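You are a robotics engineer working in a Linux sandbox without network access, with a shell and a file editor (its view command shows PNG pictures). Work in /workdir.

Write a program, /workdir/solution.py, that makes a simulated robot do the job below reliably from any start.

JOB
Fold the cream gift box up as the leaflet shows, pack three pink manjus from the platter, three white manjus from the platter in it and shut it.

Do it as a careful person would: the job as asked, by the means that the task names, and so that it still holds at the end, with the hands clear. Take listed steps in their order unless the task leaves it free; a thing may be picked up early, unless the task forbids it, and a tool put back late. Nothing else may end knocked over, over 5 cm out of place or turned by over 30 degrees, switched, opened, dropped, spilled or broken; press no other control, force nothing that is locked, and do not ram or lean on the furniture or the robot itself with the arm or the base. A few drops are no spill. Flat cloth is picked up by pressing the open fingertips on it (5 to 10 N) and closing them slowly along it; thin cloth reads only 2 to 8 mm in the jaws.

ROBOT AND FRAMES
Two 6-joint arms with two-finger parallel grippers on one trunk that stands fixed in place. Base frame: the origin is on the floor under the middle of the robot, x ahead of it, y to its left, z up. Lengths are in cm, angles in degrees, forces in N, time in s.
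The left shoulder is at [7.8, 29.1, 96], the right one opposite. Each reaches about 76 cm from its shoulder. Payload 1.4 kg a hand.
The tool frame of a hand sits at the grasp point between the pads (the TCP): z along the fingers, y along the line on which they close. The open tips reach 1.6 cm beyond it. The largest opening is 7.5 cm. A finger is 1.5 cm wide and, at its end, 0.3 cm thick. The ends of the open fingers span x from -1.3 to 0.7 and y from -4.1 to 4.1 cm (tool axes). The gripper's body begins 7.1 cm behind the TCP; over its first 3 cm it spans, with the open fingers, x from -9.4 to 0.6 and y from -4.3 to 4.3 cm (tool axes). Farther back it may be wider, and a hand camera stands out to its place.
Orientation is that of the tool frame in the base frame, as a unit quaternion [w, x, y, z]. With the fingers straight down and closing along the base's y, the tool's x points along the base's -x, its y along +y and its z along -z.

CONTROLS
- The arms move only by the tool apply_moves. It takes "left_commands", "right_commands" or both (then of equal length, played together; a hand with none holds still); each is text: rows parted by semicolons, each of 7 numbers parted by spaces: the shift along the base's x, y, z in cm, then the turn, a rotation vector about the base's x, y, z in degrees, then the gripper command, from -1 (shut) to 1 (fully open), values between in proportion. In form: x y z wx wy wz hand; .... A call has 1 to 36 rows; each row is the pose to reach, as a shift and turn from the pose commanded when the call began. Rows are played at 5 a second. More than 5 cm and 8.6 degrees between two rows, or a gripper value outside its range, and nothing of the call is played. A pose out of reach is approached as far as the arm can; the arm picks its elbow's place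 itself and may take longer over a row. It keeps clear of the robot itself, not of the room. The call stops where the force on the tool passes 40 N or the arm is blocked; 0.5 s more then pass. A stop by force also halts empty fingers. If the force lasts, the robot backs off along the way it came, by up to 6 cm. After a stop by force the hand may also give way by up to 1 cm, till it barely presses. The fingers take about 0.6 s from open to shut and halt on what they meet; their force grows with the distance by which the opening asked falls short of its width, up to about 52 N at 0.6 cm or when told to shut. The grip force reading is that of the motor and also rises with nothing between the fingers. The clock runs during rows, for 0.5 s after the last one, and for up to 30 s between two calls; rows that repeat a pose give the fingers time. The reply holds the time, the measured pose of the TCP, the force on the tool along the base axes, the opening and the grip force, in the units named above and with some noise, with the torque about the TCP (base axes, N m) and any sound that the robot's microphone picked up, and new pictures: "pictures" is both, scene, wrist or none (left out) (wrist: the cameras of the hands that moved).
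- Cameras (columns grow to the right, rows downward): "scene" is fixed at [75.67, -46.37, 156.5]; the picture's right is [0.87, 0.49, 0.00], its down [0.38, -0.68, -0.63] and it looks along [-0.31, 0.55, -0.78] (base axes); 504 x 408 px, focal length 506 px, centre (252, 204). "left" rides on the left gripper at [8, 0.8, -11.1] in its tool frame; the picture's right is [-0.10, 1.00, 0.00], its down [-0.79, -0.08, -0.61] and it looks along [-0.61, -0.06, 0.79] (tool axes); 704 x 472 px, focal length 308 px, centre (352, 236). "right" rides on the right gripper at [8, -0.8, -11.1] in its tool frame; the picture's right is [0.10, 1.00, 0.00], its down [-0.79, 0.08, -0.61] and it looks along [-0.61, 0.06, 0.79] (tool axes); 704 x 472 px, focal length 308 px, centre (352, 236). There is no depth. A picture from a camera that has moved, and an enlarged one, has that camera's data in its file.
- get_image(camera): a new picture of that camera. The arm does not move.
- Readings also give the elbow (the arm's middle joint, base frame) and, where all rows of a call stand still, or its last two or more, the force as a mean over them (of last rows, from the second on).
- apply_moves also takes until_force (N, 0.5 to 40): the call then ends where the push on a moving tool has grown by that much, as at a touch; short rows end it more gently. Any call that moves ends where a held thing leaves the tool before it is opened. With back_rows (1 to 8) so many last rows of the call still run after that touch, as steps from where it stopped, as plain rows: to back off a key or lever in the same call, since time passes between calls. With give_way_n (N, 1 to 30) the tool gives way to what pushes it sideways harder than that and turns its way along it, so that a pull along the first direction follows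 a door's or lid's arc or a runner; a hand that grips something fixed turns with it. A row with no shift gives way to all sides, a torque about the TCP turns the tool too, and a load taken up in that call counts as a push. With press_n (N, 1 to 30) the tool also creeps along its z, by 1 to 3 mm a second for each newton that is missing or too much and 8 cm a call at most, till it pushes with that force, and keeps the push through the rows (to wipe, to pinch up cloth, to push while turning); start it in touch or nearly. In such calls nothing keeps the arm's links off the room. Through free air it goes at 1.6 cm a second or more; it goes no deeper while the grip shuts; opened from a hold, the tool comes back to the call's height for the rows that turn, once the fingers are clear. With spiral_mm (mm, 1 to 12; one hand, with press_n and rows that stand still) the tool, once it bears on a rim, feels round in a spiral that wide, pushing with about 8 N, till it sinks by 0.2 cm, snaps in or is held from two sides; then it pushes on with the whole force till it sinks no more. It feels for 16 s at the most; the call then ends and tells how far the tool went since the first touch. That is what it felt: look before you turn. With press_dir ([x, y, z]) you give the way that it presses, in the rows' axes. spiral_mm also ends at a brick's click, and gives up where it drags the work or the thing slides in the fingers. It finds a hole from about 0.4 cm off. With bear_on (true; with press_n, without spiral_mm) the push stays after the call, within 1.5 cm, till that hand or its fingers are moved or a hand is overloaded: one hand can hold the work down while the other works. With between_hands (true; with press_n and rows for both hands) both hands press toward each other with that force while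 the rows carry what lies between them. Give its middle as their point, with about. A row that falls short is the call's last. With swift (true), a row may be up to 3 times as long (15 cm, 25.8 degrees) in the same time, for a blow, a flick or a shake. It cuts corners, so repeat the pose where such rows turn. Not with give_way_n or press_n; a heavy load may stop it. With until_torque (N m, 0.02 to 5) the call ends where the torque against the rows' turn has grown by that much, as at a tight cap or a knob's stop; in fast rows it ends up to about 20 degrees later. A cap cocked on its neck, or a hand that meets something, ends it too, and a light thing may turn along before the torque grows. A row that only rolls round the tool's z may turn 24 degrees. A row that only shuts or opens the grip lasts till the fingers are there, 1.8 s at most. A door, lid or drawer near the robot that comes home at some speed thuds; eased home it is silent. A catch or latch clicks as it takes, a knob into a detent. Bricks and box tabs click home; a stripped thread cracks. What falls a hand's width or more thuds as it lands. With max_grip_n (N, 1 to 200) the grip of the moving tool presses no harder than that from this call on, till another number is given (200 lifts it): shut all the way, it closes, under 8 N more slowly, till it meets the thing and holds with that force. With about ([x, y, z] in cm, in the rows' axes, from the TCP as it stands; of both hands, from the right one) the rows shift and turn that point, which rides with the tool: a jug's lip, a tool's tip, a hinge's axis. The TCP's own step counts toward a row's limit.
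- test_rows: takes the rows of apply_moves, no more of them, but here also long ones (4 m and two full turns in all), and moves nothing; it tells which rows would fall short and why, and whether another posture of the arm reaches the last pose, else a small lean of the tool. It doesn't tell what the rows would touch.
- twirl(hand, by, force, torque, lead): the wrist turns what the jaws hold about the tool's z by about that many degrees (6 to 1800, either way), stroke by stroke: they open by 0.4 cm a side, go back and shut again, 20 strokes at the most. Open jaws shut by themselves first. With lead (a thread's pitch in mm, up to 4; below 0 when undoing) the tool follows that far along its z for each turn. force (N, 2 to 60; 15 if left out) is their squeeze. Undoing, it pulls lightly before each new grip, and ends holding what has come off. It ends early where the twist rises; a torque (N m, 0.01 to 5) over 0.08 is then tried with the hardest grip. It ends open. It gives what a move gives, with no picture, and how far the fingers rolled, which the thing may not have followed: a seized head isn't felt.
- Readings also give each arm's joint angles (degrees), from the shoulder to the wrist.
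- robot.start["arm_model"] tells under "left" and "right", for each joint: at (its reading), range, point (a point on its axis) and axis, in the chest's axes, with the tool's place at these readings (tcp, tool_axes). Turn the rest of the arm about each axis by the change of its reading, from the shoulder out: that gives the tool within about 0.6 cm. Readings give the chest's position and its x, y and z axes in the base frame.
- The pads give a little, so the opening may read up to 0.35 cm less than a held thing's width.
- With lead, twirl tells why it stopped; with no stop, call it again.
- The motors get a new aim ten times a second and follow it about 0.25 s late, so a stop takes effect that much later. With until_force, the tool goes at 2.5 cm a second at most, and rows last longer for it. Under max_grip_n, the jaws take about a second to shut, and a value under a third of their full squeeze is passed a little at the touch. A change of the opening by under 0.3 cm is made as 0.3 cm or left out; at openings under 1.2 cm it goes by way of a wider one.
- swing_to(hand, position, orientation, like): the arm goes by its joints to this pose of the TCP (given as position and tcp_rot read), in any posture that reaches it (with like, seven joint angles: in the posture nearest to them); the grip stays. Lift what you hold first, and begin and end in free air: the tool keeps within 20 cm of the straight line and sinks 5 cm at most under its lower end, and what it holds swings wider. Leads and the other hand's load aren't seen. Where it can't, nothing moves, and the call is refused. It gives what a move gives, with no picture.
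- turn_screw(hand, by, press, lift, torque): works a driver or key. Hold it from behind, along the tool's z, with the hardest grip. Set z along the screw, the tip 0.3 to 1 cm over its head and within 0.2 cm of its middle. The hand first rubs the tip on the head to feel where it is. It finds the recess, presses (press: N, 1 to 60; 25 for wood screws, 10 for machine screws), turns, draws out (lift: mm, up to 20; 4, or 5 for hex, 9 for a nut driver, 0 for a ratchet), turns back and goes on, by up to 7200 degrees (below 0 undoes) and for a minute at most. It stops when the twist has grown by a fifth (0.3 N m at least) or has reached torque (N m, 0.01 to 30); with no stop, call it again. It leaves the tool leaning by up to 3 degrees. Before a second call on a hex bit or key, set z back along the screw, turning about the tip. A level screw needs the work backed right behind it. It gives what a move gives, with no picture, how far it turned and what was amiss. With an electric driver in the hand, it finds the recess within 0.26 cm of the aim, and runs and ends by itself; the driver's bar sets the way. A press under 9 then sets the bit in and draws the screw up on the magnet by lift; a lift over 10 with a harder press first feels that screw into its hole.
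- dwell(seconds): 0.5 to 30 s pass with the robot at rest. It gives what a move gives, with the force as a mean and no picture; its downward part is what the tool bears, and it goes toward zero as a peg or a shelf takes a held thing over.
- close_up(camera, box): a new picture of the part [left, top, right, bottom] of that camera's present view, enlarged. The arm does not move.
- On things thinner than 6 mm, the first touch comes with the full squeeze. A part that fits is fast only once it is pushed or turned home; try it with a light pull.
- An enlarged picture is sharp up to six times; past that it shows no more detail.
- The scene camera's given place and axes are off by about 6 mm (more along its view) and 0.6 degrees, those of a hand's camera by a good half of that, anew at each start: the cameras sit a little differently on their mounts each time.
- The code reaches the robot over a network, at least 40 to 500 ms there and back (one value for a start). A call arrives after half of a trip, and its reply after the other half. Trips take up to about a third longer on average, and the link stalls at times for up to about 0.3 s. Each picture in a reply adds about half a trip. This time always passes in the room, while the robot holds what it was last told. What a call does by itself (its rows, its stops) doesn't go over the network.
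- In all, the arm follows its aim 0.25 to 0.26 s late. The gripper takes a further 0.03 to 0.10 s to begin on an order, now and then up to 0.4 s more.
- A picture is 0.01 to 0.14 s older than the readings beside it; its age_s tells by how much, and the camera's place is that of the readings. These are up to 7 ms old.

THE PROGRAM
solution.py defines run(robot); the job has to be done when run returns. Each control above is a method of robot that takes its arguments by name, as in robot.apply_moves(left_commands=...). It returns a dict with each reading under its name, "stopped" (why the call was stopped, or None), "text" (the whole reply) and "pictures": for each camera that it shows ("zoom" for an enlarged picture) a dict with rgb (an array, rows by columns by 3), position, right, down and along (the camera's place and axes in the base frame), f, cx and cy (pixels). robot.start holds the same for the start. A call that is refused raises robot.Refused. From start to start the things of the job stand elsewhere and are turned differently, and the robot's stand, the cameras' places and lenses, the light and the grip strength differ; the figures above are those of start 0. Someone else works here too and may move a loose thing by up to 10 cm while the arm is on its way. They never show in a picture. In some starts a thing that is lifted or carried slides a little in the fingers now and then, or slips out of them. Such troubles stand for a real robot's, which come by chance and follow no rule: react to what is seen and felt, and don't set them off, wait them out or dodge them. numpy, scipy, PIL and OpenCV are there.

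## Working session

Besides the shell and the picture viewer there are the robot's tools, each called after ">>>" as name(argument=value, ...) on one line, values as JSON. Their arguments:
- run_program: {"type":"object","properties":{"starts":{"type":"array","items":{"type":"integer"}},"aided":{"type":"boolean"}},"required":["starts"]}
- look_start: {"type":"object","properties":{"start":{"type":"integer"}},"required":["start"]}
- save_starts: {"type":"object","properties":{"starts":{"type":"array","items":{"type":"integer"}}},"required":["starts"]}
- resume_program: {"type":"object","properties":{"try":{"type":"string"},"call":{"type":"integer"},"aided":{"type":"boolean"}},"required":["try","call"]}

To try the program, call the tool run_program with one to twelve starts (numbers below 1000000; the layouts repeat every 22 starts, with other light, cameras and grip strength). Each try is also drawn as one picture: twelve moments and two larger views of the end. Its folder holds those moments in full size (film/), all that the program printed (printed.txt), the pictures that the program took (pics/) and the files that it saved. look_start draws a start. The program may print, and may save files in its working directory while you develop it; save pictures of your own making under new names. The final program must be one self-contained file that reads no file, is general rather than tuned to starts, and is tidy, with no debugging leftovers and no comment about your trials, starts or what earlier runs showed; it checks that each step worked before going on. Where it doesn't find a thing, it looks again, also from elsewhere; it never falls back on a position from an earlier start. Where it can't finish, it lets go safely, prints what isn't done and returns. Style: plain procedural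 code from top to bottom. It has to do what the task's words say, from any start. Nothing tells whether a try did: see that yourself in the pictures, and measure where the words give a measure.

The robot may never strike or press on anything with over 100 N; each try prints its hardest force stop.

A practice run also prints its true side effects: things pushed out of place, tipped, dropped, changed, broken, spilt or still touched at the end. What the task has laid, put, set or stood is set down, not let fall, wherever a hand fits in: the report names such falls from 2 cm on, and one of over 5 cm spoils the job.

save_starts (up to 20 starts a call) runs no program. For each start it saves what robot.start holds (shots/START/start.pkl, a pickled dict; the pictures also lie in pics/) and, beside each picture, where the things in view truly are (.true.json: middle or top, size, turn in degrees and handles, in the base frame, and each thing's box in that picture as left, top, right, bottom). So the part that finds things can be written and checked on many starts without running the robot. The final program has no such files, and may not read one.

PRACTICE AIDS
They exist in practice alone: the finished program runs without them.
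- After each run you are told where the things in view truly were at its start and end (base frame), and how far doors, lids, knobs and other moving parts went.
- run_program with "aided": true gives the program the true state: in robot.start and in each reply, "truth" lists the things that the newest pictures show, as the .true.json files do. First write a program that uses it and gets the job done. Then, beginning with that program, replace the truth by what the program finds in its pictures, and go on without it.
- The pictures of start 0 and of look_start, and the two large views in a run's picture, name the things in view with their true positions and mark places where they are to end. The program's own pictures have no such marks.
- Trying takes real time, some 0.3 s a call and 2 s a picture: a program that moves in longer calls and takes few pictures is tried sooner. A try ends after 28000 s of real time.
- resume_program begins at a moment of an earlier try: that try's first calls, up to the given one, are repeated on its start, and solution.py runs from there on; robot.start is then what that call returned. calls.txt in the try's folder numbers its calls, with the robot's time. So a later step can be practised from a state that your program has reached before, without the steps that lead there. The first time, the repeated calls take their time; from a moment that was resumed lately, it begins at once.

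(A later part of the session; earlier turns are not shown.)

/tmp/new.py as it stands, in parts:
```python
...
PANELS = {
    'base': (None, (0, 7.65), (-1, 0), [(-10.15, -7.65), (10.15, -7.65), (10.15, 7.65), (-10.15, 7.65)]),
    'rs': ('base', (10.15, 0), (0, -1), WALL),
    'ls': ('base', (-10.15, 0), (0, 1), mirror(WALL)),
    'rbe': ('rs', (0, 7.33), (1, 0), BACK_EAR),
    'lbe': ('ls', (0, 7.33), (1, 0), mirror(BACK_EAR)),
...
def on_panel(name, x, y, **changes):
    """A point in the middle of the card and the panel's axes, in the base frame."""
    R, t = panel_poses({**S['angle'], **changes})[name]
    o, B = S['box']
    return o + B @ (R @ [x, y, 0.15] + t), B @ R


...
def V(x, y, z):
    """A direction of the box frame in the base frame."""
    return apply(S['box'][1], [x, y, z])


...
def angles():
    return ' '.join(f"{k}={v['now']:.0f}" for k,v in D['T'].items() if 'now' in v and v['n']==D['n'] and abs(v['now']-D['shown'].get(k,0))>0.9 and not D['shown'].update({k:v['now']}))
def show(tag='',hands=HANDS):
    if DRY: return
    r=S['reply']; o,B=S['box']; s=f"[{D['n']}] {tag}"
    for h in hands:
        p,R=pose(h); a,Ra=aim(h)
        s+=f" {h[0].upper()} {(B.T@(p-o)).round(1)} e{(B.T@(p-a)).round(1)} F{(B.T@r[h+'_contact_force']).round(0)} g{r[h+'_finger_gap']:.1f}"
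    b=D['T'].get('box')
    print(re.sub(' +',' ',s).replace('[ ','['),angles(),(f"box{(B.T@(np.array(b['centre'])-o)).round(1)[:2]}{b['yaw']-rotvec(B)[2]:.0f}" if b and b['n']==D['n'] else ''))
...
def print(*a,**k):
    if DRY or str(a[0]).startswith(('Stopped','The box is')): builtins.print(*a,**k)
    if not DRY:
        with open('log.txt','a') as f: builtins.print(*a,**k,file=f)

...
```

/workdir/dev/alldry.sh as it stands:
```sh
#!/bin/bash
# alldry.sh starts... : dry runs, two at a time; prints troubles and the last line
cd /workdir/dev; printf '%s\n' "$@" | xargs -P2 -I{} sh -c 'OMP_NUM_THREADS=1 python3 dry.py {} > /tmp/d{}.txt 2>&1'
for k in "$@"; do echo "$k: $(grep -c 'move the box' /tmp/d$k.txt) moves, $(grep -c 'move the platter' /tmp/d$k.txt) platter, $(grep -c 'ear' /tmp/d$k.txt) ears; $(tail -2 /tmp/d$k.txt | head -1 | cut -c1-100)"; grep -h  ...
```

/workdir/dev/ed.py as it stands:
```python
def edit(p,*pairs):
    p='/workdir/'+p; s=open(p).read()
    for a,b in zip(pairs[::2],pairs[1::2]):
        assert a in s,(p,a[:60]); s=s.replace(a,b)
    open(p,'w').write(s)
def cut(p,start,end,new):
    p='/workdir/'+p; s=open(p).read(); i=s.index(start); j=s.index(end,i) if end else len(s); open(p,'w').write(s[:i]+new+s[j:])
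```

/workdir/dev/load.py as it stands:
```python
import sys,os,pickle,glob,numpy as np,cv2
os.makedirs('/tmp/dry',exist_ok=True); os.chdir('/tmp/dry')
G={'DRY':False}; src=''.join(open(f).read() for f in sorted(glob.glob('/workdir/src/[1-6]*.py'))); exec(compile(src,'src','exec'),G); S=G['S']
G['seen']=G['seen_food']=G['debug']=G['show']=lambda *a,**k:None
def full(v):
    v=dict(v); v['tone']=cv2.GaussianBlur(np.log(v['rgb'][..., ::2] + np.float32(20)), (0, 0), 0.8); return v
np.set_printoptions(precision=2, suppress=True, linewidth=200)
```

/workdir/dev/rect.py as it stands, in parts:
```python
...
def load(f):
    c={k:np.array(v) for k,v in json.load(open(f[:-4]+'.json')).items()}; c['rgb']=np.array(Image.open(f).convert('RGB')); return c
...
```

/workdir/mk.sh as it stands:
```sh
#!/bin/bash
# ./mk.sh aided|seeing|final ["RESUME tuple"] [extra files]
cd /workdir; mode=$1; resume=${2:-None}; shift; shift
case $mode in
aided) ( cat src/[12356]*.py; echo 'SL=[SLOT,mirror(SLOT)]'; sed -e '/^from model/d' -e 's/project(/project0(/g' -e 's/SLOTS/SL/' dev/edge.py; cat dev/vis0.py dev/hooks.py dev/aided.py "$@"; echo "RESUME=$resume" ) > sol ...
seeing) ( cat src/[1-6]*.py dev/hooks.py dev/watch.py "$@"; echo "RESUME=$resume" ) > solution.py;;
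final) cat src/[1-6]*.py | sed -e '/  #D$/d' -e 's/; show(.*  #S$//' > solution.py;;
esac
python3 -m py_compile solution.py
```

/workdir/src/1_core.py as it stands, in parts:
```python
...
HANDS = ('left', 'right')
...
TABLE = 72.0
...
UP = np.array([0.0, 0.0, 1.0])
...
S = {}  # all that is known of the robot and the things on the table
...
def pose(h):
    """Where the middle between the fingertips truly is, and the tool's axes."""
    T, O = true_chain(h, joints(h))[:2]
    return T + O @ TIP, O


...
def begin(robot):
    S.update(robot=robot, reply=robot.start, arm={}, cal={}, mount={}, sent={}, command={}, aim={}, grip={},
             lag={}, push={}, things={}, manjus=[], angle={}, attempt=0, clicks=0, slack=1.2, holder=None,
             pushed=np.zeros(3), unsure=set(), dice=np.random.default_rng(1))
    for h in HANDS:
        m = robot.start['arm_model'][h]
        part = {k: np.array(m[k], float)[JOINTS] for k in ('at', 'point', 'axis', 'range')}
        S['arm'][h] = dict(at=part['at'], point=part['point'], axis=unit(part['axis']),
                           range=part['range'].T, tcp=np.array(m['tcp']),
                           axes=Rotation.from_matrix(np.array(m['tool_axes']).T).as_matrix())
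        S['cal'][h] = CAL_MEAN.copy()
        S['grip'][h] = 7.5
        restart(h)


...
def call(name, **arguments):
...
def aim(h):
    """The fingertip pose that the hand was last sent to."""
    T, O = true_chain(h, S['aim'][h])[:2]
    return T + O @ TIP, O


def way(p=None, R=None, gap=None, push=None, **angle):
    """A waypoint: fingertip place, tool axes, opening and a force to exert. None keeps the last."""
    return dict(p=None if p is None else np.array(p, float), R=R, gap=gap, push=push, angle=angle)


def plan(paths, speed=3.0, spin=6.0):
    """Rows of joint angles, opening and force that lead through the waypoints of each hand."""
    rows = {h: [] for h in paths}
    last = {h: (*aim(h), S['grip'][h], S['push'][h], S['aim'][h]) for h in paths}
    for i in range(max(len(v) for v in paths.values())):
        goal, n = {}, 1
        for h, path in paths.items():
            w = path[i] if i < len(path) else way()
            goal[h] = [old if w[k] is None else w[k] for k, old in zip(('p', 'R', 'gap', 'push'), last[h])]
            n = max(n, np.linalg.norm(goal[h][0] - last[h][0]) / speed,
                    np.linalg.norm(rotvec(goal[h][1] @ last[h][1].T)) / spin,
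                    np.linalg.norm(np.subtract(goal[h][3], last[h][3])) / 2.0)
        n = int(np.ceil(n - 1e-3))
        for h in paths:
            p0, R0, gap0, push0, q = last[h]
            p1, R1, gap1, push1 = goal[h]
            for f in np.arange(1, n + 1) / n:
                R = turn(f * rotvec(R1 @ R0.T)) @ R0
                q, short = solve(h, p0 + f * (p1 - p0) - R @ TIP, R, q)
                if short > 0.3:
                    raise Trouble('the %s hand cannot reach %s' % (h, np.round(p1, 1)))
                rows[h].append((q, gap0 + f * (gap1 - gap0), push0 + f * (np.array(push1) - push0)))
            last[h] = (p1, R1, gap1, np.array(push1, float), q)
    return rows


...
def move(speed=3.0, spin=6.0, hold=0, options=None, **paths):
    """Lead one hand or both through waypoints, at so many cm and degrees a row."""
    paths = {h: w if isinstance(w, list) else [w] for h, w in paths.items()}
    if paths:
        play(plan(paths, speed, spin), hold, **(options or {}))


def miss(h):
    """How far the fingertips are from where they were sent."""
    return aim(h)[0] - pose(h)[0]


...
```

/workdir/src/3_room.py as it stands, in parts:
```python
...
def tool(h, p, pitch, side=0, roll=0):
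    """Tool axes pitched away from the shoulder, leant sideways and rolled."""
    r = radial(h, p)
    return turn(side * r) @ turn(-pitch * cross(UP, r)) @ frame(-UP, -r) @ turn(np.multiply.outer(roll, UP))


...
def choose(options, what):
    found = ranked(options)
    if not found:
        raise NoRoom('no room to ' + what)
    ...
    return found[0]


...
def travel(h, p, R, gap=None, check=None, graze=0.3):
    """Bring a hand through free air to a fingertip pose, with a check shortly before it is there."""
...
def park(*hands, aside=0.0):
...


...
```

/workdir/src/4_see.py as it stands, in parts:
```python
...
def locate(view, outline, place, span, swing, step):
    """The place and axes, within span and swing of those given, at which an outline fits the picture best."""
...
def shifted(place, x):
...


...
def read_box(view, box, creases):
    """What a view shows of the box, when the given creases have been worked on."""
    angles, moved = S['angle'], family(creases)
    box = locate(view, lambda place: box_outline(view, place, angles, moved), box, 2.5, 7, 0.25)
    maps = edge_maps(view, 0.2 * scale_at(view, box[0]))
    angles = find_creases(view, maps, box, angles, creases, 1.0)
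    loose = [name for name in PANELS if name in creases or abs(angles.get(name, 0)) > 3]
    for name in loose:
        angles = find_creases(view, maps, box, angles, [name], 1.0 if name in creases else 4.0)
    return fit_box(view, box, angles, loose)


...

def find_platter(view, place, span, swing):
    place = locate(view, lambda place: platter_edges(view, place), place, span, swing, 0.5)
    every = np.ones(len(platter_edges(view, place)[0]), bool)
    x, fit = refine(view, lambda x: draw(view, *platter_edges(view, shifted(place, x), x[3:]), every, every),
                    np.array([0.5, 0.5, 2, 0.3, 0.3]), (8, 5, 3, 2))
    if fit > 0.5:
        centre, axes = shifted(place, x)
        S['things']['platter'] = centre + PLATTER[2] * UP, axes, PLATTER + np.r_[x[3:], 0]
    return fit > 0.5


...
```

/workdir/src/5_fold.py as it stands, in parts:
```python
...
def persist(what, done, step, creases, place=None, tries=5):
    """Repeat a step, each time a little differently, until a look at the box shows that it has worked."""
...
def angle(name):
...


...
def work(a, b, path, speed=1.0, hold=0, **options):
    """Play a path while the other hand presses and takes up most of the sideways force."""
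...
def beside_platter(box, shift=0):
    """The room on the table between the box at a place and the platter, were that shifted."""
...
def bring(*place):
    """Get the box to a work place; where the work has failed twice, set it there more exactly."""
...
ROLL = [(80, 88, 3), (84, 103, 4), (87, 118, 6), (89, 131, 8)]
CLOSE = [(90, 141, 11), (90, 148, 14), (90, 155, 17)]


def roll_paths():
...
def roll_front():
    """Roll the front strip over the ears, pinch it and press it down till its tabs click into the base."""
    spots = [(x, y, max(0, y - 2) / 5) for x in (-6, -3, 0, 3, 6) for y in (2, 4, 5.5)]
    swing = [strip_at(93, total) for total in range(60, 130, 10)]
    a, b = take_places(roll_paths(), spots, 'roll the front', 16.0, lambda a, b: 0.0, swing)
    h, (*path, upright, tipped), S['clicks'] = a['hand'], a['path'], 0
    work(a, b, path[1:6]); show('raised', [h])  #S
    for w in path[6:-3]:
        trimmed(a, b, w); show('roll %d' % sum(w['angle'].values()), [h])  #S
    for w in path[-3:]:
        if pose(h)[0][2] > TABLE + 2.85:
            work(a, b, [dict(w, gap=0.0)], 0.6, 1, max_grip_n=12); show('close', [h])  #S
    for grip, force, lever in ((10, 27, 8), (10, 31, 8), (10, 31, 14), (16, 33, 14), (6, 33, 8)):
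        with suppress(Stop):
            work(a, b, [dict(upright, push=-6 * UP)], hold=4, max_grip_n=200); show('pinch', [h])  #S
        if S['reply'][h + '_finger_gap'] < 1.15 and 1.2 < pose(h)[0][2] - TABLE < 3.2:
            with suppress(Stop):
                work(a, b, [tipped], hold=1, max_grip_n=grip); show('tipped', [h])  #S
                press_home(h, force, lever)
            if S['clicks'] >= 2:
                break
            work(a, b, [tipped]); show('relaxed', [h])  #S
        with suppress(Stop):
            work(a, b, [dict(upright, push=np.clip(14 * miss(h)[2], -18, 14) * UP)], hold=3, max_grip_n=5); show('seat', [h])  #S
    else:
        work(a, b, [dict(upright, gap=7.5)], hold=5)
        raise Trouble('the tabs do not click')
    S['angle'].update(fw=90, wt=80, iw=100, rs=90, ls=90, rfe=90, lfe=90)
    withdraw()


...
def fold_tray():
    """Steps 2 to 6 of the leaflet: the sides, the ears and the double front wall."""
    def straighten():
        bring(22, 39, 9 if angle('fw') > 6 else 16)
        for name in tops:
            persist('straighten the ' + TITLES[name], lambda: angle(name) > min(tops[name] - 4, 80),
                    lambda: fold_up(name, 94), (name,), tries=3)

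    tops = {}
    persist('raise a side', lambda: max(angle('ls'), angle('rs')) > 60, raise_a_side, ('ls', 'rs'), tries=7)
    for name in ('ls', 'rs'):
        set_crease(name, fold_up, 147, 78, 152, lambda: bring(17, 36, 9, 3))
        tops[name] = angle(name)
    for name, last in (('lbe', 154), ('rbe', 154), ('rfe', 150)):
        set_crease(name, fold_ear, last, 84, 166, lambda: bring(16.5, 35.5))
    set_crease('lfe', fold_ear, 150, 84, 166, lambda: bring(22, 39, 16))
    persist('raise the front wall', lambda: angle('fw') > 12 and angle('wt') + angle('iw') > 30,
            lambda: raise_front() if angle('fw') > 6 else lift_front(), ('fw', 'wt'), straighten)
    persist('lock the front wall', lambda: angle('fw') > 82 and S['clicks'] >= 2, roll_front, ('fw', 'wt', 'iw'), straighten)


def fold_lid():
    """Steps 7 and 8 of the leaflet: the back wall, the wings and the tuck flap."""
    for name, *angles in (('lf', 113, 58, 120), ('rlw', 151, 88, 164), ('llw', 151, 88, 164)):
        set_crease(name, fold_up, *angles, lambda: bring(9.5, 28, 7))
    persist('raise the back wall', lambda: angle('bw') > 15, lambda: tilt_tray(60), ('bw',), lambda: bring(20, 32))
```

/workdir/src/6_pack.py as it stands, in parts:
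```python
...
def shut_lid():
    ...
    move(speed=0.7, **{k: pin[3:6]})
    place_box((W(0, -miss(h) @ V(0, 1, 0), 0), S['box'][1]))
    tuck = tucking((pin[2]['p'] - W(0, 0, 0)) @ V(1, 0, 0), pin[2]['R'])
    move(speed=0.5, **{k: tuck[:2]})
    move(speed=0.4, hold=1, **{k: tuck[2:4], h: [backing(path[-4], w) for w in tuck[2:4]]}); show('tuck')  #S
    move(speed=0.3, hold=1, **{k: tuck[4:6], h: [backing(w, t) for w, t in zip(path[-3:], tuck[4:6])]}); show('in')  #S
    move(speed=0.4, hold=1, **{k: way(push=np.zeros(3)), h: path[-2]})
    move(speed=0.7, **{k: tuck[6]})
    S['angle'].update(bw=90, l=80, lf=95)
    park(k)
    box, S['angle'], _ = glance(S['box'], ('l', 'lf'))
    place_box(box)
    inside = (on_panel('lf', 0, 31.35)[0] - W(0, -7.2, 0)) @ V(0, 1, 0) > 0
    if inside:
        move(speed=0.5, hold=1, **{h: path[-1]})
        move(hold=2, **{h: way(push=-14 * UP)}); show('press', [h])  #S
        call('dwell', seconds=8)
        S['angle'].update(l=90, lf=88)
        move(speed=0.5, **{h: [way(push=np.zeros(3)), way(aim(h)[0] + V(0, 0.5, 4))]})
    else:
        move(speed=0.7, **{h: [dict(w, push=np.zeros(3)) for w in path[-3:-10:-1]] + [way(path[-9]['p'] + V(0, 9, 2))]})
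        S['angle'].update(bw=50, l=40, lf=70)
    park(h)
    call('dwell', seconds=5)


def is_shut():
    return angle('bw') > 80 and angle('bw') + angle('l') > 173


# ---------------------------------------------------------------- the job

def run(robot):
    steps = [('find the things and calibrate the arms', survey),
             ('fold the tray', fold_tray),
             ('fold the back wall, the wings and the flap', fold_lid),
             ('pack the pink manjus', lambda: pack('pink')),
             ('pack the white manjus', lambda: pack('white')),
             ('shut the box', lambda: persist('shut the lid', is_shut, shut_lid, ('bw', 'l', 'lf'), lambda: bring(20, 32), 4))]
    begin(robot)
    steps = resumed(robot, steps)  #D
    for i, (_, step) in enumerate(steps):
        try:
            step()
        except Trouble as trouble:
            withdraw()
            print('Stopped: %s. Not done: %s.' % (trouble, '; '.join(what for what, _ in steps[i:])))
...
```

```bash
cd /workdir; cat > /tmp/e.py <<'E'
from ed import *
edit('src/5_fold.py',
"""    h, (*path, upright, tipped), S['clicks'] = a['hand'], a['path'], 0
""","""    h, (*path, upright, tipped), S['clicks'] = a['hand'], a['path'], 0
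""",
"""((10, 27, 8), (10, 31, 8), (10, 31, 14), (16, 33, 14), (6, 33, 8)):""","""((10, 29, 8), (10, 32, 10), (10, 32, 14), (16, 35, 14), (6, 35, 10), (10, 35, 18)):""",
"""        if S['reply'][h + '_finger_gap'] < 1.15 and 1.2 < pose(h)[0][2] - TABLE < 3.2:
""","""        pinched = S['reply'][h + '_finger_gap'] < 1.15
        if pinched and pose(h)[0][2] < TABLE + 3.2:
""",
"""            work(a, b, [dict(upright, push=np.clip(14 * miss(h)[2], -18, 14) * UP)], hold=3, max_grip_n=5); show('seat', [h])  #S
""","""            sink = np.clip(2 - 3 * miss(h)[2], 0, 7) if pinched else 15
            work(a, b, [dict(upright, push=-sink * UP)], hold=3, max_grip_n=5); show('seat', [h])  #S
""",
"""    S['angle'].update(fw=90, wt=80, iw=100, rs=90, ls=90, rfe=90, lfe=90)
""","""    S['angle'].update(LOCKED)
""",
"""    persist('lock the front wall', lambda: angle('fw') > 82 and S['clicks'] >= 2, roll_front, ('fw', 'wt', 'iw'), straighten)
""","""    persist('lock the front wall', lambda: angle('fw') > 72 and S['clicks'] >= 2, roll_front, ('fw', 'wt', 'iw'), straighten)
    S['angle'].update(LOCKED)
    S['fixed'] = set(LOCKED)
""",
"""CLOSE = [(90, 141, 11), (90, 148, 14), (90, 155, 17)]
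""","""CLOSE = [(90, 141, 11), (90, 148, 14), (90, 155, 17)]
LOCKED = dict(fw=90, wt=80, iw=100, rs=90, ls=90, rfe=90, lfe=90)
""",
"bring(9.5, 28, 7))","bring(9.5, 26, 2.5))")
edit('src/4_see.py',
"""    loose = [name for name in PANELS if name in creases or abs(angles.get(name, 0)) > 3]
""","""    loose = [name for name in PANELS if name in creases or abs(angles.get(name, 0)) > 3 and name not in S['fixed']]
""")
edit('src/1_core.py',"pushed=np.zeros(3), unsure=set(),","pushed=np.zeros(3), unsure=set(), fixed=set(),")
E
cd dev; PYTHONPATH=. python3 /tmp/e.py; cd ..
grep -v '   @\|food\|off \|reset ' runs/080_start20/log.txt | awk '/left front ear/{f=1} /roll the front/{exit} f' | grep -v 'pinch\|bent\| over \| back ' | cut -c1-150; echo; grep -v '   @\|off \|reset ' runs/080_start4/log.txt | awk '/crease the back/{f=1} f' | cut -c1-170
```

```text
 > fold the left front ear l c1.0 robot-0.1 p[-11. -10. 7.] z[0.1 -0.3] r c0.6 rfe0.8 p[5. -5. 0.] z[-0.3 0.2] ap0.1
 = [201] look u17.0 v39.3 -44 q0.91 e[ 0. -0.] 0 ls83 rfe84 lfe90
 > move the box l c0.3 base2.9 p[-11. -0. 7.] z[0. 0.] 
[207] moved L [-12.2 0.3 3.4] e[0. -0.2 0. ] F[0. 1. -1.] g0.2 lfe=88 rfe=83 ls=89 box[-1.1  1.2]-1
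 = [210] look u14.8 v39.9 -45 q0.91 e[0. 0.] 0
 > move the box l c0.6 base2.9 p[-11. -0. 7.] z[0. 0.] 
[216] moved L [-7.7 -0.4 3.2] e[-0.1 -0.2 -0.2] F[-2. -1. -0.] g0.2  box[3.3 0.6]0
 = [219] look u17.1 v39.9 -45 q0.90 e[ 0. -0.] 0
 > move the box l c0.6 manjus1.0 p[11. 3. 7.] z[0. 0.] 
[225] moved L [9.1 2.5 3.2] e[0.2 -0.3 -0.2] F[3. 1. -0.] g0.2 rs=90 box[-0.   0.3]0
 = [228] look u16.0 v39.6 -45 q0.91 e[0. 0.] 0
 > move the box l c1.0 manjus2.5 p[10. -0. 7.] z[0. 0.] 
[234] moved L [11.7 0.1 3.1] e[-0.5 -0.1 -0.3] F[-3. 1. 0.] g0.2 rs=89 box[2.5 0.7]0
 = [237] look u17.5 v39.7 -45 q0.90 e[-0. -0.1] -0
 > lift the front r c1.0 rs1.6 p[8. -15. 3.] z[-0.1 0. ] l c0.9 fw0.7 p[-2. -6. 0.] z[0.1 -0.5] ap1.0
[245] up R [6.2 -14.3 5. ] e[-0.3 -0.1 -0.2] F[8. -5. -1.] g6.5 fw=32 wt=4 iw=2 ls=83 rs=83 box[1.1 0.6]-0
 = [251] look u17.5 v39.7 -45 q0.90 e[ 0. -0.] -0 fw12 wt2
 > raise the front r c0.2 robot2.6 p[0. -16. 6.] z[-0. 0.2] l c1.7 lbe1.2 p[-0. 4. 0.] z[0.2 -0.4] ap2.1
 = [269] look u17.5 v39.7 -45 q0.90 e[ 0. -0.] -0 rfe88 fw28 wt5 iw45
 > move the box l c0.3 base2.9 p[-11. 0. 7.] z[0. 0.] 
[275] moved L [-12.1 -0.2 3.4] e[0.2 -0.3 -0. ] F[2. 0. -2.] g0.2 fw=27 wt=1 iw=51 ls=89 box[-1.   0.7]-0
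 = [278] look u15.4 v39.8 -45 q0.90 e[-0. -0.1] 0
 > move the box l c0.5 base2.9 p[-11. -0. 7.] z[0. 0.] 
[284] moved L [-8.6 -0.4 3.2] e[-0.2 -0.3 -0.2] F[-1. 1. 0.] g0.2 ls=90 box[2.4 0.6]0
 = [287] look u16.8 v39.9 -45 q0.90 e[ 0. -0.1] 0

 > crease the back wall l c0.0 robot1.2 p[-10. -2. 7.] z[0. 0.4] 
 = [346] look u19.1 v32.0 -45 q0.80 e[ 0. -0.1] -0 lfe85/90 bw25
 > pack r c0.0 manjus1.5 p[20. -3. 7.] z[0. 0.] r c0.0 iw1.0 p[0. -3. 7.] z[0. 0.] 
   food 350 right [0.1] [7.]
[352] down R [19.4 -3. 1.3] e[-0.3 -0.1 -0.2] F[-1. -1. 1.] g7.0 bw=25 rbe=90 box[0.1 0.3]-0
[353] grip R [19.4 -3.2 0.9] e[-0.3 -0.3 -0.6] F[0. -3. 0.] g4.4  box[0.1 0.3]-0
[357] set R [-0.1 -3.4 0.3] e[-0.2 -0.1 -0.2] F[2. -1. 2.] g4.4 ls=90 lbe=90 box[0.1 0.3]-0
   food 360 right [0.2] [5.]
 = [362] look u19.1 v32.0 -45 q0.81 e[ 0. -0.1] -0 lfe88
 > pack r c0.3 manjus1.8 p[20. 5. 7.] z[0.1 0.4] r c0.3 ls0.1 p[-6. -3. 7.] z[-0.1 0.4] 
   food 366 right [0.3] [6.]
[369] down R [19.5 5.2 1.6] e[-0.3 -0. 0. ] F[0. 0. 0.] g7.0  box[0.1 0.3]-0
[370] grip R [19.5 5.1 1.2] e[-0.3 -0.2 -0.4] F[-1. -1. 2.] g4.4  box[0.1 0.3]-0
[375] set R [-6. -2.8 0.7] e[0.1 -0.2 -0.2] F[1. -0. 2.] g4.4  box[0.1 0.3]-0
   food 378 right [] []
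 = [380] look u19.0 v32.0 -45 q0.80 e[ 0. -0.1] -0
 > pack l c0.4 rbe1.3 p[20. 13. 7.] z[0.5 0.2] l c0.9 rs0.2 p[6. -3. 7.] z[0.2 -0.5] 
   food 384 left [0.3] [5.]
[388] down L [19.7 12.9 1.3] e[-0.1 -0.3 -0.2] F[-0. -0. 1.] g7.0  box[0.2 0.3]-0
[389] grip L [19.7 13. 1. ] e[-0.2 -0.2 -0.5] F[-1. -0. 1.] g4.4  box[0.2 0.3]-0
[394] set L [6.1 -3.3 0.7] e[-0.1 -0.1 -0.1] F[0. 0. 3.] g4.4  box[0.2 0.3]-0
   food 397 left [0.2] [7.]
 = [399] look u19.1 v32.0 -45 q0.83 e[ 0.1 -0. ] -0 lfe85/90
 > pack r c0.1 manjus3.0 p[28. -3. 7.] z[0.1 0.2] r c0.1 rbe1.1 p[0. 3. 7.] z[-0. 0.2] 
   food 403 right [0.1] [6.]
[406] down R [27.8 -3. 1.5] e[-0.2 -0. -0.1] F[-0. -1. 0.] g7.0 llw=94 box[0.1 0.4]-0
[407] grip R [27.7 -3.1 1.2] e[-0.2 -0.1 -0.4] F[-2. -3. -0.] g4.5  box[0.1 0.4]-0
[412] set R [-0.1 3. 0.8] e[-0.2 -0.3 -0.3] F[1. -3. 0.] g4.5  box[0.1 0.4]-0
   food 415 right [0.2] [6.]
 = [417] look u19.1 v32.0 -45 q0.84 e[ 0. -0.] -0 lfe85/90
 > pack l c0.5 rs1.0 p[28. 5. 7.] z[0.6 0.1] l c0.6 manjus0.4 p[6. 3. 7.] z[0.6 0.3] 
   food 421 left [0.1] [7.]
[426] down L [28.2 5.2 1.7] e[-0.3 -0.1 -0.5] F[-3. -1. 1.] g7.0  box[0.1 0.4]-0
[427] grip L [28.1 5.3 1.2] e[-0.3 -0.1 -1. ] F[-1. -0. 1.] g4.4  box[0.1 0.4]-0
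 = [429] confirm u19.1 v32.0 -45 q0.26 e[-2.5 1.8] 5 wt44/82 iw117/97
[433] set L [28.5 5.1 1.9] e[-0.1 -0.1 0. ] F[-1. 0. 0.] g4.4  box[-3.  -0.2]5
Trying to pack a white manju: the left hand cannot reach [59.9 -7.2 76.5]
While withdrawing: the left hand cannot reach [57.9 -5.6 81.5]
While withdrawing: the left hand cannot reach [57.9 -5.6 81.5]
 = [439] look u16.0 v31.5 -40 q0.83 e[-0. -0.1] -0 wt37
 > move the box l c0.0 base2.9 p[10. 3. 7.] z[0. 0.] 
[445] moved L [13.8 2. 3. ] e[-0.4 -0.2 -0.4] F[-1. 1. 0.] g0.2 rs=89 bw=24 box[3.4 0.6]-4
 = [448] look u19.2 v32.0 -45 q0.80 e[ 0. -0.1] 1 rfe84 wt40
 > pack r c0.4 manjus2.6 p[28. 5. 7.] z[0.3 0.4] r c0.5 ls0.3 p[-6. 3. 7.] z[-0.3 0.3] 
   food 452 right [] []
Trying to pack a white manju: the manju is not where it was
 = [458] look u19.3 v32.0 -45 q0.81 e[ 0. -0.] 1 wt42
 > move the box l c0.0 base2.9 p[-10. 3. 7.] z[0. 0.] 
[464] moved L [-9.9 2.9 3.1] e[-0.5 -0.2 -0.3] F[-2. -0. -0.] g0.2  box[0.2 0.4]1
 = [467] look u19.3 v32.1 -45 q0.81 e[-0. -0.1] 1
 > pack r c0.8 manjus3.6 p[28. 13. 7.] z[0.1 0.6] r c0.9 manjus0.4 p[6. 3. 7.] z[0.6 0.3] 
   food 471 right [0.3] [6.]
[476] down R [27.7 12.7 1.7] e[-0.2 -0. -0.1] F[1. 1. 0.] g7.0  box[0.1 0.3]1
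[477] grip R [27.9 12.6 1.2] e[0. -0.2 -0.6] F[1. 0. 1.] g4.5  box[0.1 0.3]1
[481] set R [6.3 3.1 0.8] e[-0. -0.3 -0. ] F[1. -1. 2.] g4.5  box[0.1 0.3]1
   food 484 right [0.3] [6.]
 = [486] look u19.4 v32.1 -45 q0.84 e[-0. -0.1] 1
 > pack r c0.3 platter7.3 p[28. 5. 7.] z[0.2 0.4] r c0.5 ls0.2 p[-6. 3. 7.] z[-0.3 0.3] 
   food 490 right [] []
Trying to pack a white manju: the manju is not where it was
 = [496] look u19.4 v32.1 -44 q0.82 e[-0. -0.1] 0 wt47
 > pack r c0.6 platter3.9 p[28. 5. 7.] z[0.4 0.5] r c0.7 manjus0.3 p[-6. 4. 7.] z[-0.3 0.6] 
   food 500 right [] []
Trying to pack a white manju: the manju is not where it was
 = [506] look u19.4 v32.1 -45 q0.81 e[-0. -0.1] 1 wt40
 > move the box l c0.0 base2.9 p[-10. 3. 7.] z[0. 0.] 
[512] moved L [-10.1 2.8 3.1] e[-0.6 -0.2 -0.3] F[-2. 0. -1.] g0.2  box[-0.   0.3]1
 = [515] look u19.2 v32.1 -45 q0.82 e[-0. -0.1] -0 wt44
 > pack r c0.9 rs3.5 p[29. 5. 7.] z[0.5 0.2] r c1.0 lbe0.3 p[-6. 3. 7.] z[-0.5 0.3] 
   food 519 right [0.1] [7.]
[521] down R [28.6 4.9 1.5] e[-0.1 -0.2 -0. ] F[0. -2. 1.] g7.0  box[0.2 0.3]-0
[522] grip R [28.6 4.9 1.2] e[-0.1 -0.2 -0.4] F[-0. -3. -0.] g4.5  box[0.2 0.3]-0
[527] set R [-6.3 3.3 0.8] e[-0. -0.2 -0.1] F[-0. -0. 0.] g4.5  box[0.2 0.3]-0
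   food 530 right [0.2] [6.]
 = [532] look u19.2 v32.1 -45 q0.81 e[-0. -0.1] -0
 > shut the lid l c1.1 rbe2.0 p[2. 28. 10.] z[0.5 -0.2] r c1.1 robot1.1 p[1. -10. 7.] z[-0.2 0.6] ap2.1
[537] seat R [1.7 -7.8 4.5] e[0.2 -0.4 -0.2] F[2. -6. 15.] g1.8 fw=91 rfe=91 box[0.1 0.3]-0
[553] lid L [1.6 5.6 6.3] e[0.1 0.7 0.1] F[1. 4. 1.] g7.3 bw=90 l=60 box[0.1 0.4]1
[556] tuck L [1.5 4.2 6.3] e[-0. -0.1 0.1] F[-0. 3. 1.] g7.4 R [1.7 -6. 8.3] e[0.2 -0.3 -0.4] F[-0. -4. 2.] g0.0 fw=90 rfe=90 bw=88 l=66 lf=112 box[ 0.2 -0.3]-0
[557] in L [1.5 3.8 5.4] e[-0. -0.2 -0.2] F[1. 5. 2.] g7.3 R [1.6 -6.7 5.5] e[0.1 -0.5 -0.6] F[1. -1. -1.] g0.0 bw=90 l=77 lf=110 box[ 0.2 -0.3]-0
 = [561] look u19.1 v32.0 -45 q0.63 e[ 0.1 -0.2] -0 ls86 lfe84 wt43 l94/83 lf70/93
 = [566] look u19.2 v31.9 -45 q0.71 e[-0. -0.1] 0 lbe87/90 lfe83/90 bw87 l84 llw39/94 lf102
 > shut the lid l c0.7 manjus2.7 p[0. 9. 11.] z[0.3 -0.5] r c1.0 robot-0.2 p[-0. -10. 7.] z[-0.2 0.6] ap3.7
[571] seat R [0.2 -7.9 4.5] e[0.2 -0.5 -0.3] F[3. -6. 15.] g1.8 fw=90 rfe=91 l=83 lf=93 box[0.1 0.3]0
[577] lid L [-0.2 5.1 5.6] e[-0.2 0.2 -0.5] F[1. 2. -1.] g7.3 bw=87 box[0.1 0.3]0
[580] tuck L [-0.2 4.7 5.7] e[-0.2 0. -0.5] F[1. 3. -1.] g7.3 R [0.1 -5.4 8.8] e[0.1 0.3 0.1] F[-0. -2. 1.] g0.0 fw=90 box[ 0.1 -0. ]0
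[581] in L [-0.6 4.3 4.6] e[-0.6 0. -1. ] F[2. 2. 0.] g7.3 R [0.1 -5.9 6.3] e[0.1 0.4 0.2] F[0. 1. 2.] g0.0 rfe=90 l=89 lf=90 box[ 0.1 -0. ]0
 = [585] look u19.3 v31.8 -45 q0.69 e[-0. -0.1] 0 rbe87 lbe84/90 l90 rlw99/93 llw41/94 lf68/90
Trying to shut the lid: the left hand cannot reach [48.8 21.5 82.3]
 = [590] look u19.3 v31.8 -45 q0.73 e[-0. -0.1] 0 ls90 lbe81/90 lfe85/90 bw88 l90 rlw102 llw41/94 lf105
The box is folded, packed and shut.
```

```bash
cd /workdir; cat > /tmp/q.py <<'E'
exec(open('/workdir/dev/load.py').read())
for n in (201,210,219,228,237,251,269,278,287):
    a,b,r,_=pickle.load(open(f'/workdir/runs/080_start20/state_{n}.pkl','rb')); S.update(a)
    c,ax,hf=S['things']['platter']; B=G['BEARING']
    print(n,(c@B)[:2],G['rotvec'](ax)[2].round(0),hf[:2],(G['work_place'](22,39,9 if S['angle'].get('fw',0)>6 else 16)[0]@B)[:2],round(S['front'],1),round(S['back'],1),{k:round(v) for k,v in S['angle'].items() if k in('rs','rfe','rbe')})
E
python3 /tmp/q.py; sed -n '/^def find_manjus/,/^FINGERTIPS/p' src/4_see.py
```

```text
def find_manjus(view, centre, span, shaded=False):
    """The manjus that a view shows round a point, the clearest first. In a hand's shadow the outline alone counts."""
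    maps, found = edge_maps(view, max(1.5, 0.2 * scale_at(view, centre))), []
    tile = min(span, 4)
    shifts = grid(tile, 0.2)
    middles = centre + grid(2 * tile * np.ceil((span - tile) / tile / 2), 2 * tile)
    scores = np.concatenate([support(view, maps, *manju_edges(view, middle), shifts) for middle in middles])
    places = (middles[:, None] + shifts).reshape(-1, 3)
    while scores.max() > 4.0:
        place, score = places[scores.argmax()], scores.max()
        scores = scores * (np.linalg.norm(places - place, axis=1) > 3)
        top = sample(view, 'rgb', place + 0.3 * UP + grid(0.9, 0.3))[0]
        colour, upper = np.median(top, 0), manju_edges(view, place)[0][:, 2] > place[2] - 0.9
        pink = pinkness(colour) > 0.035
        if shaded or colour[2] > (0.55 if pink else 0.7) * colour[0] > 55 and top[:, 1].std() < 0.15 * colour[1]:
            x, fit = refine(view, lambda x: draw(view, *manju_edges(view, place + [*x, 0]), upper & False, upper),
                            np.array([0.5, 0.5]), (5, 3, 2))
            found.append(dict(colour='pink' if pink else 'white', at=resting(view, place + [*x, 0])))
            found[-1].update(score=score, rgb=colour, fit=fit)  #D
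    return found


def match_manjus(found):
    """Give each manju that isn't packed the nearest one seen of its colour."""
    taken = [m['at'] for m in S['manjus'] if m['packed'] or m['seen']]
    pairs = [(np.linalg.norm(m['at'] - f['at']), m, f) for m in S['manjus'] for f in found if m['colour'] == f['colour']]
    for _, manju, sighting in sorted(pairs, key=lambda o: o[0]):
        if not (manju['packed'] or manju['seen']) and all(np.linalg.norm(sighting['at'] - p) > 3.5 for p in taken):
            manju.update(at=sighting['at'], seen=True)
            taken.append(manju['at'])
    return all(m['packed'] or m['seen'] for m in S['manjus'])


def look_at_food():
    """Find the platter and the manjus that aren't packed: first on it, then in the box, then round about."""
    for manju in S['manjus']:
        manju['seen'] = False
    for span in (1, 13):
        centre, axes, _ = S['things']['platter']
        view = scene_view(centre + grid(10 + span, 10 + span), 0)
        if find_platter(view, (centre - PLATTER[2] * UP, axes), span + 1, 3 * span):
            break
    centre = S['things']['platter'][0] + 1.8 * UP
    found = find_manjus(view, centre, 12)
    seen_food(view, found)  #D
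    if not match_manjus(found):
        around = sorted(centre + grid(20, 20), key=lambda p: np.linalg.norm(p - S['box'][0]))
        for centre in [W(0, 0, 1.7)] + [p for p in around if (p @ BEARING)[1] < S['back'] - 10]:
            view = scene_view(centre + grid(11, 11), 0)
            found = find_manjus(view, centre, 12)
            seen_food(view, found)  #D
            if match_manjus(found):
                break


def sight_manju(h, manju):
    """Where the camera of a hand that stands over a manju sees it."""
    view = hand_view(h)
    view['free'][:] = 1
    found = find_manjus(view, manju['at'], 2.0, shaded=True)
    seen_food(view, found, h)  #D
    if not found or found[0]['colour'] != manju['colour']:
        raise Trouble('the manju is not where it was')
    return found[0]['at']


# ---------------------------------------------------------------- finding the things and calibrating
FINGERTIPS = np.array([[0.58, -3.96, 1.58], [0.58, 3.96, 1.58]])Traceback (most recent call last):
  File "/tmp/q.py", line 3, in <module>
    a,b,r,_=pickle.load(open(f'/workdir/runs/080_start20/state_{n}.pkl','rb')); S.update(a)
                        ~~~~^^^^^^^^^^^^^^^^^^^^^^^^^^^^^^^^^^^^^^^^^^^^^^^^^
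FileNotFoundError: [Errno 2] No such file or directory: '/workdir/runs/080_start20/state_201.pkl'
```

```bash
cd /workdir; sed -i 's/for n in (201,210,219,228,237,251,269,278,287):/for n in sorted(n for n in (int(f.split("_")[-1][:-4]) for f in glob.glob("\/workdir\/runs\/080_start20\/state_*.pkl")) if 180<n<295):/' /tmp/q.py; python3 /tmp/q.py
```

```text
185 [35.29 41.94] -45.0 [ 7.33 10.88] [15.75 39.75] 19.6 76.8 {'rs': 83, 'rbe': 91, 'rfe': 89}
202 [35.13 41.94] -45.0 [ 7.48 10.88] [15.25 39.75] 19.6 76.8 {'rs': 83, 'rbe': 91, 'rfe': 84}
211 [36.83 41.94] -45.0 [ 6.83 10.88] [17.75 39.75] 19.6 76.8 {'rs': 83, 'rbe': 91, 'rfe': 84}
220 [35.22 41.94] -45.0 [ 7.4  10.88] [15.5  39.75] 19.6 76.8 {'rs': 83, 'rbe': 91, 'rfe': 84}
229 [36.85 41.94] -45.0 [ 6.81 10.88] [17.75 39.75] 19.6 76.8 {'rs': 84, 'rbe': 91, 'rfe': 84}
238 [35.41 41.94] -45.0 [ 7.22 10.88] [16.   39.75] 19.6 76.8 {'rs': 84, 'rbe': 91, 'rfe': 84}
252 [35.42 41.94] -45.0 [ 7.2  10.88] [16.   39.75] 19.6 76.8 {'rs': 84, 'rbe': 91, 'rfe': 84}
270 [35.43 41.94] -45.0 [ 7.19 10.88] [15.75 39.75] 19.6 76.8 {'rs': 82, 'rbe': 91, 'rfe': 88}
279 [36.85 41.94] -45.0 [ 6.82 10.88] [17.5  39.75] 19.6 76.8 {'rs': 82, 'rbe': 91, 'rfe': 88}
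288 [35.65 41.94] -45.0 [ 6.98 10.88] [16.25 39.75] 19.6 76.8 {'rs': 82, 'rbe': 91, 'rfe': 88}
```

```bash
cd /workdir; cat > /tmp/e.py <<'E'
from ed import *
edit('src/4_see.py',
"""    if fit > 0.5:
        centre, axes = shifted(place, x)
        S['things']['platter']""","""    centre, axes = shifted(place, x)
    if fit > 0.5 and (not settled or np.linalg.norm(centre - known) > 2):
        S['things']['platter']""",
"""def find_platter(view, place, span, swing):
    place = locate(""","""def find_platter(view, place, span, swing, settled=False):
    \"\"\"Find the platter round a place. Where its edge may be mistaken, a settled place yields only to a clear shift.\"\"\"
    known, place = place[0], locate(""",
"span + 1, 3 * span):","span + 1, 3 * span, beside_platter(S['box']) < 4):")
edit('src/1_core.py',"if short > 0.3:\n                    raise","if short > S['slack']:\n                    raise")
cut('src/6_pack.py',"""    S['angle'].update(bw=90, l=80, lf=95)
""","def is_shut","""    S['angle'].update(bw=90, l=80, lf=95)
    park(k)
    move(speed=0.5, hold=1, **{h: path[-1]})
    bear_on_lid(h)


def bear_on_lid(h):
    move(hold=2, **{h: way(push=-14 * UP)}); show('press', [h])  #S
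    call('dwell', seconds=8)
    S['angle'].update(bw=90, l=90, lf=88)
    move(speed=0.5, **{h: [way(push=np.zeros(3)), way(aim(h)[0] + V(0, 0.5, 4))]})
    park(h)
    call('dwell', seconds=5)


def press_lid():
    \"\"\"Press down a lid whose flap is in but which stands a little open.\"\"\"
    options = []
    for h, x, y, pitch in product(HANDS, (-3, 0, 3), (20, 23), (0, 15, 30)):
        ajar, shut = on_panel('l', x, y)[0], on_panel('l', x, y, bw=90, l=90)[0]
        R = tool(h, shut, pitch)
        options.append((abs(x) / 6 + (23 - y) / 6 + pitch / 30, h, [way(ajar + 3 * UP, R, 0.0), way(shut, R, 0.0)], ('l', 'lf')))
    a = choose(options, 'press the lid down')
    h, (above, down) = a['hand'], a['path']
    travel(h, above['p'], above['R'], 0.0, confirm_box)
    move(speed=0.5, **{h: down})
    bear_on_lid(h)


def shut_box():
    def slope():
        return angle('bw') + angle('l')

    persist('shut the lid', lambda: angle('bw') > 80 and slope() > 175,
            lambda: press_lid() if slope() > 163 else shut_lid(), ('bw', 'l', 'lf'), lambda: bring(20, 32))


""")
E
cd dev; cat ed.py; PYTHONPATH=. python3 /tmp/e.py; cd ..; sed -n '/^def shut_box/,$p' src/6_pack.py; grep -n "find_platter" src/*.py; sed -n '/^def find_creases/,/^def read_box/p' src/4_see.py
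```

```text
def edit(p,*pairs):
    p='/workdir/'+p; s=open(p).read()
    for a,b in zip(pairs[::2],pairs[1::2]):
        assert a in s,(p,a[:60]); s=s.replace(a,b)
    open(p,'w').write(s)
def cut(p,start,end,new):
    p='/workdir/'+p; s=open(p).read(); i=s.index(start); j=s.index(end,i) if end else len(s); open(p,'w').write(s[:i]+new+s[j:])
def shut_box():
    def slope():
        return angle('bw') + angle('l')

    persist('shut the lid', lambda: angle('bw') > 80 and slope() > 175,
            lambda: press_lid() if slope() > 163 else shut_lid(), ('bw', 'l', 'lf'), lambda: bring(20, 32))


def is_shut():
    return angle('bw') > 80 and angle('bw') + angle('l') > 173


# ---------------------------------------------------------------- the job

def run(robot):
    steps = [('find the things and calibrate the arms', survey),
             ('fold the tray', fold_tray),
             ('fold the back wall, the wings and the flap', fold_lid),
             ('pack the pink manjus', lambda: pack('pink')),
             ('pack the white manjus', lambda: pack('white')),
             ('shut the box', lambda: persist('shut the lid', is_shut, shut_lid, ('bw', 'l', 'lf'), lambda: bring(20, 32), 4))]
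    begin(robot)
    steps = resumed(robot, steps)  #D
    for i, (_, step) in enumerate(steps):
        try:
            step()
        except Trouble as trouble:
            withdraw()
            print('Stopped: %s. Not done: %s.' % (trouble, '; '.join(what for what, _ in steps[i:])))
            return
    print('The box is folded, packed and shut.')
src/4_see.py:342:def find_platter(view, place, span, swing, settled=False):
src/4_see.py:414:        if find_platter(view, (centre - PLATTER[2] * UP, axes), span + 1, 3 * span, beside_platter(S['box']) < 4):
src/4_see.py:558:    if not len(pink) or not find_platter(view, (np.median(pink, 0) - 2.5 * UP, BEARING), 12, 90):
def find_creases(view, maps, box, angles, names, trust):
    """Try the whole swing of each crease named, from the base outward, keeping the likeliest few."""
    best, names = [(0.0, angles)], [name for name in PANELS if name in names and name != 'iw']
    for i, name in enumerate(names):
        step, last = (1.5 if name in ('fw', 'bw', 'l') else 3), (186 if name == 'wt' else 150 if name[-1] == 'e' else 120)
        values, found = np.arange(-15 if name[-1] == 'e' else -3, last, step), []
        expected = angles.get(name, 0) + (name == 'wt') * angles.get('iw', 0)
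        doubts = trust * np.interp(np.abs(values - expected), [3, 12, 40, 180], [0, 0.5, 1, 1.3])
        for doubt, so_far in best:
            trials = [bent(so_far, name, value) for value in values]
            scores = np.array([support(view, maps, *box_outline(view, box, trial, family(names[i + 1:])))[0] for trial in trials])
            scores = np.r_[-999, scores - doubts - doubt, -999]
            peaks = np.flatnonzero((scores[1:-1] > scores[:-2]) & (scores[1:-1] >= scores[2:]))
            found += [(scores[k + 1], doubt + doubts[k], trials[k]) for k in peaks]
        best = [o[1:] for o in sorted(found, key=lambda o: -o[0])[:3]]
    return best[0][1]


def fit_box(view, box, angles, loose):
    """The box's place and the angles of the loose creases, fitted closely, and how well they fit."""
    def state(x):
        return shifted(box, x), {**angles, **{name: angles.get(name, 0) + v for name, v in zip(loose, x[3:])}}

    spread = np.r_[0.5, 0.5, 2, [4.0] * len(loose)]
    x, fit = refine(view, lambda x: draw(view, *box_edges(view, *state(x))), spread, (5, 3, 2, 2))
    return (*state(x), fit)


def read_box(view, box, creases):
```

```bash
cd /workdir; cat > /tmp/e.py <<'E'
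from ed import *
cut('src/6_pack.py',"def shut_box","# ---------------------------------------------------------------- the job",'''def shut_box():
    def tucked():
        return angle('bw') + angle('l') > 163

    persist('shut the lid', lambda: angle('bw') > 80 and angle('bw') + angle('l') > 174.5,
            lambda: press_lid() if tucked() else shut_lid(), ('bw', 'l', 'lf'), lambda: tucked() or bring(20, 32))


''')
edit('src/6_pack.py',"lambda: persist('shut the lid', is_shut, shut_lid, ('bw', 'l', 'lf'), lambda: bring(20, 32), 4))]","shut_box)]")
E
cd dev; PYTHONPATH=. python3 /tmp/e.py; cd ..; grep -n is_shut src/*.py dev/hooks.py dev/watch.py; ./mk.sh seeing; dev/alldry.sh 7 18 20 3; grep -h 'wing\|flap' /tmp/d{7,18,20,3}.txt | cut -c1-130
```

```text
7: 5 moves, 0 platter, 5 ears; The box is folded, packed and shut.
18: 7 moves, 1 platter, 5 ears; The box is folded, packed and shut.
 > fold the tuck flap l c0.0 lf7.0 p[-3. 29. 3.] z[0. -0.1] r c1.6 rbe0.5 p[-0. 17. 0.] z[-0.1 0.6] ap-0.1
20: 7 moves, 0 platter, 5 ears; The box is folded, packed and shut.
 > fold the right front ear l c0.7 fw2.6 p[11. -13. 7.] z[-0.1 0.1] r c1.0 ls-0.1 p[-6. -4. 0.] z[0.4 0.4] ap-0.1
3: 5 moves, 1 platter, 5 ears; The box is folded, packed and shut.
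 > fold the tuck flap l c0.0 lf7.0 p[3. 29. 3.] z[0. -0.1] r c0.7 lbe1.1 p[-3. 17. 0.] z[-0.1 0.4] ap1.0
 > fold the right wing l c0.0 lf3.3 p[12. 19. 3.] z[-0.1 0. ] r c1.6 lbe1.6 p[-4. 16. 0.] z[0. 0.6] ap1.2
 > fold the left wing l c0.0 lf3.3 p[-12. 19. 3.] z[0.1 -0. ] r c1.4 rlw1.0 p[4. 20. 0.] z[-0.1 0.6] ap2.2
 > fold the tuck flap l c0.0 lf7.0 p[-3. 29. 3.] z[0. -0.1] r c1.6 rbe0.5 p[-0. 17. 0.] z[-0.1 0.6] ap-0.1
 > fold the right wing l c0.0 lf3.2 p[12. 19. 3.] z[-0.1 0. ] r c2.5 lbe1.3 p[-4. 17. 0.] z[-0. 0.7] ap0.7
 > fold the left wing l c0.0 lf3.3 p[-12. 19. 3.] z[0.1 -0. ] r c1.4 rlw2.8 p[2. 17. 0.] z[-0.1 0.6] ap2.0
 > fold the tuck flap l c0.0 lf7.0 p[3. 29. 3.] z[0. -0.1] r c0.7 lbe1.1 p[-3. 17. 0.] z[-0.1 0.4] ap1.0
 > fold the right wing l c0.0 lf3.3 p[12. 19. 3.] z[-0.1 0. ] r c1.6 lbe1.5 p[-4. 16. 0.] z[0. 0.6] ap1.2
 > fold the left wing l c0.0 lf3.3 p[-12. 19. 3.] z[0.1 -0. ] r c1.4 rlw1.1 p[4. 20. 0.] z[-0.1 0.6] ap2.2
 > fold the tuck flap l c0.0 lf7.0 p[3. 29. 3.] z[0. -0.1] r c0.7 lbe1.2 p[-3. 17. 0.] z[-0.1 0.4] ap1.0
 > fold the right wing l c0.0 lf3.3 p[12. 19. 3.] z[-0.1 0. ] r c1.6 lbe1.6 p[-4. 16. 0.] z[0. 0.6] ap1.2
 > fold the left wing l c0.0 lf3.2 p[-12. 19. 3.] z[0.1 -0. ] r c1.4 rlw1.2 p[4. 20. 0.] z[-0.1 0.6] ap2.2
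```

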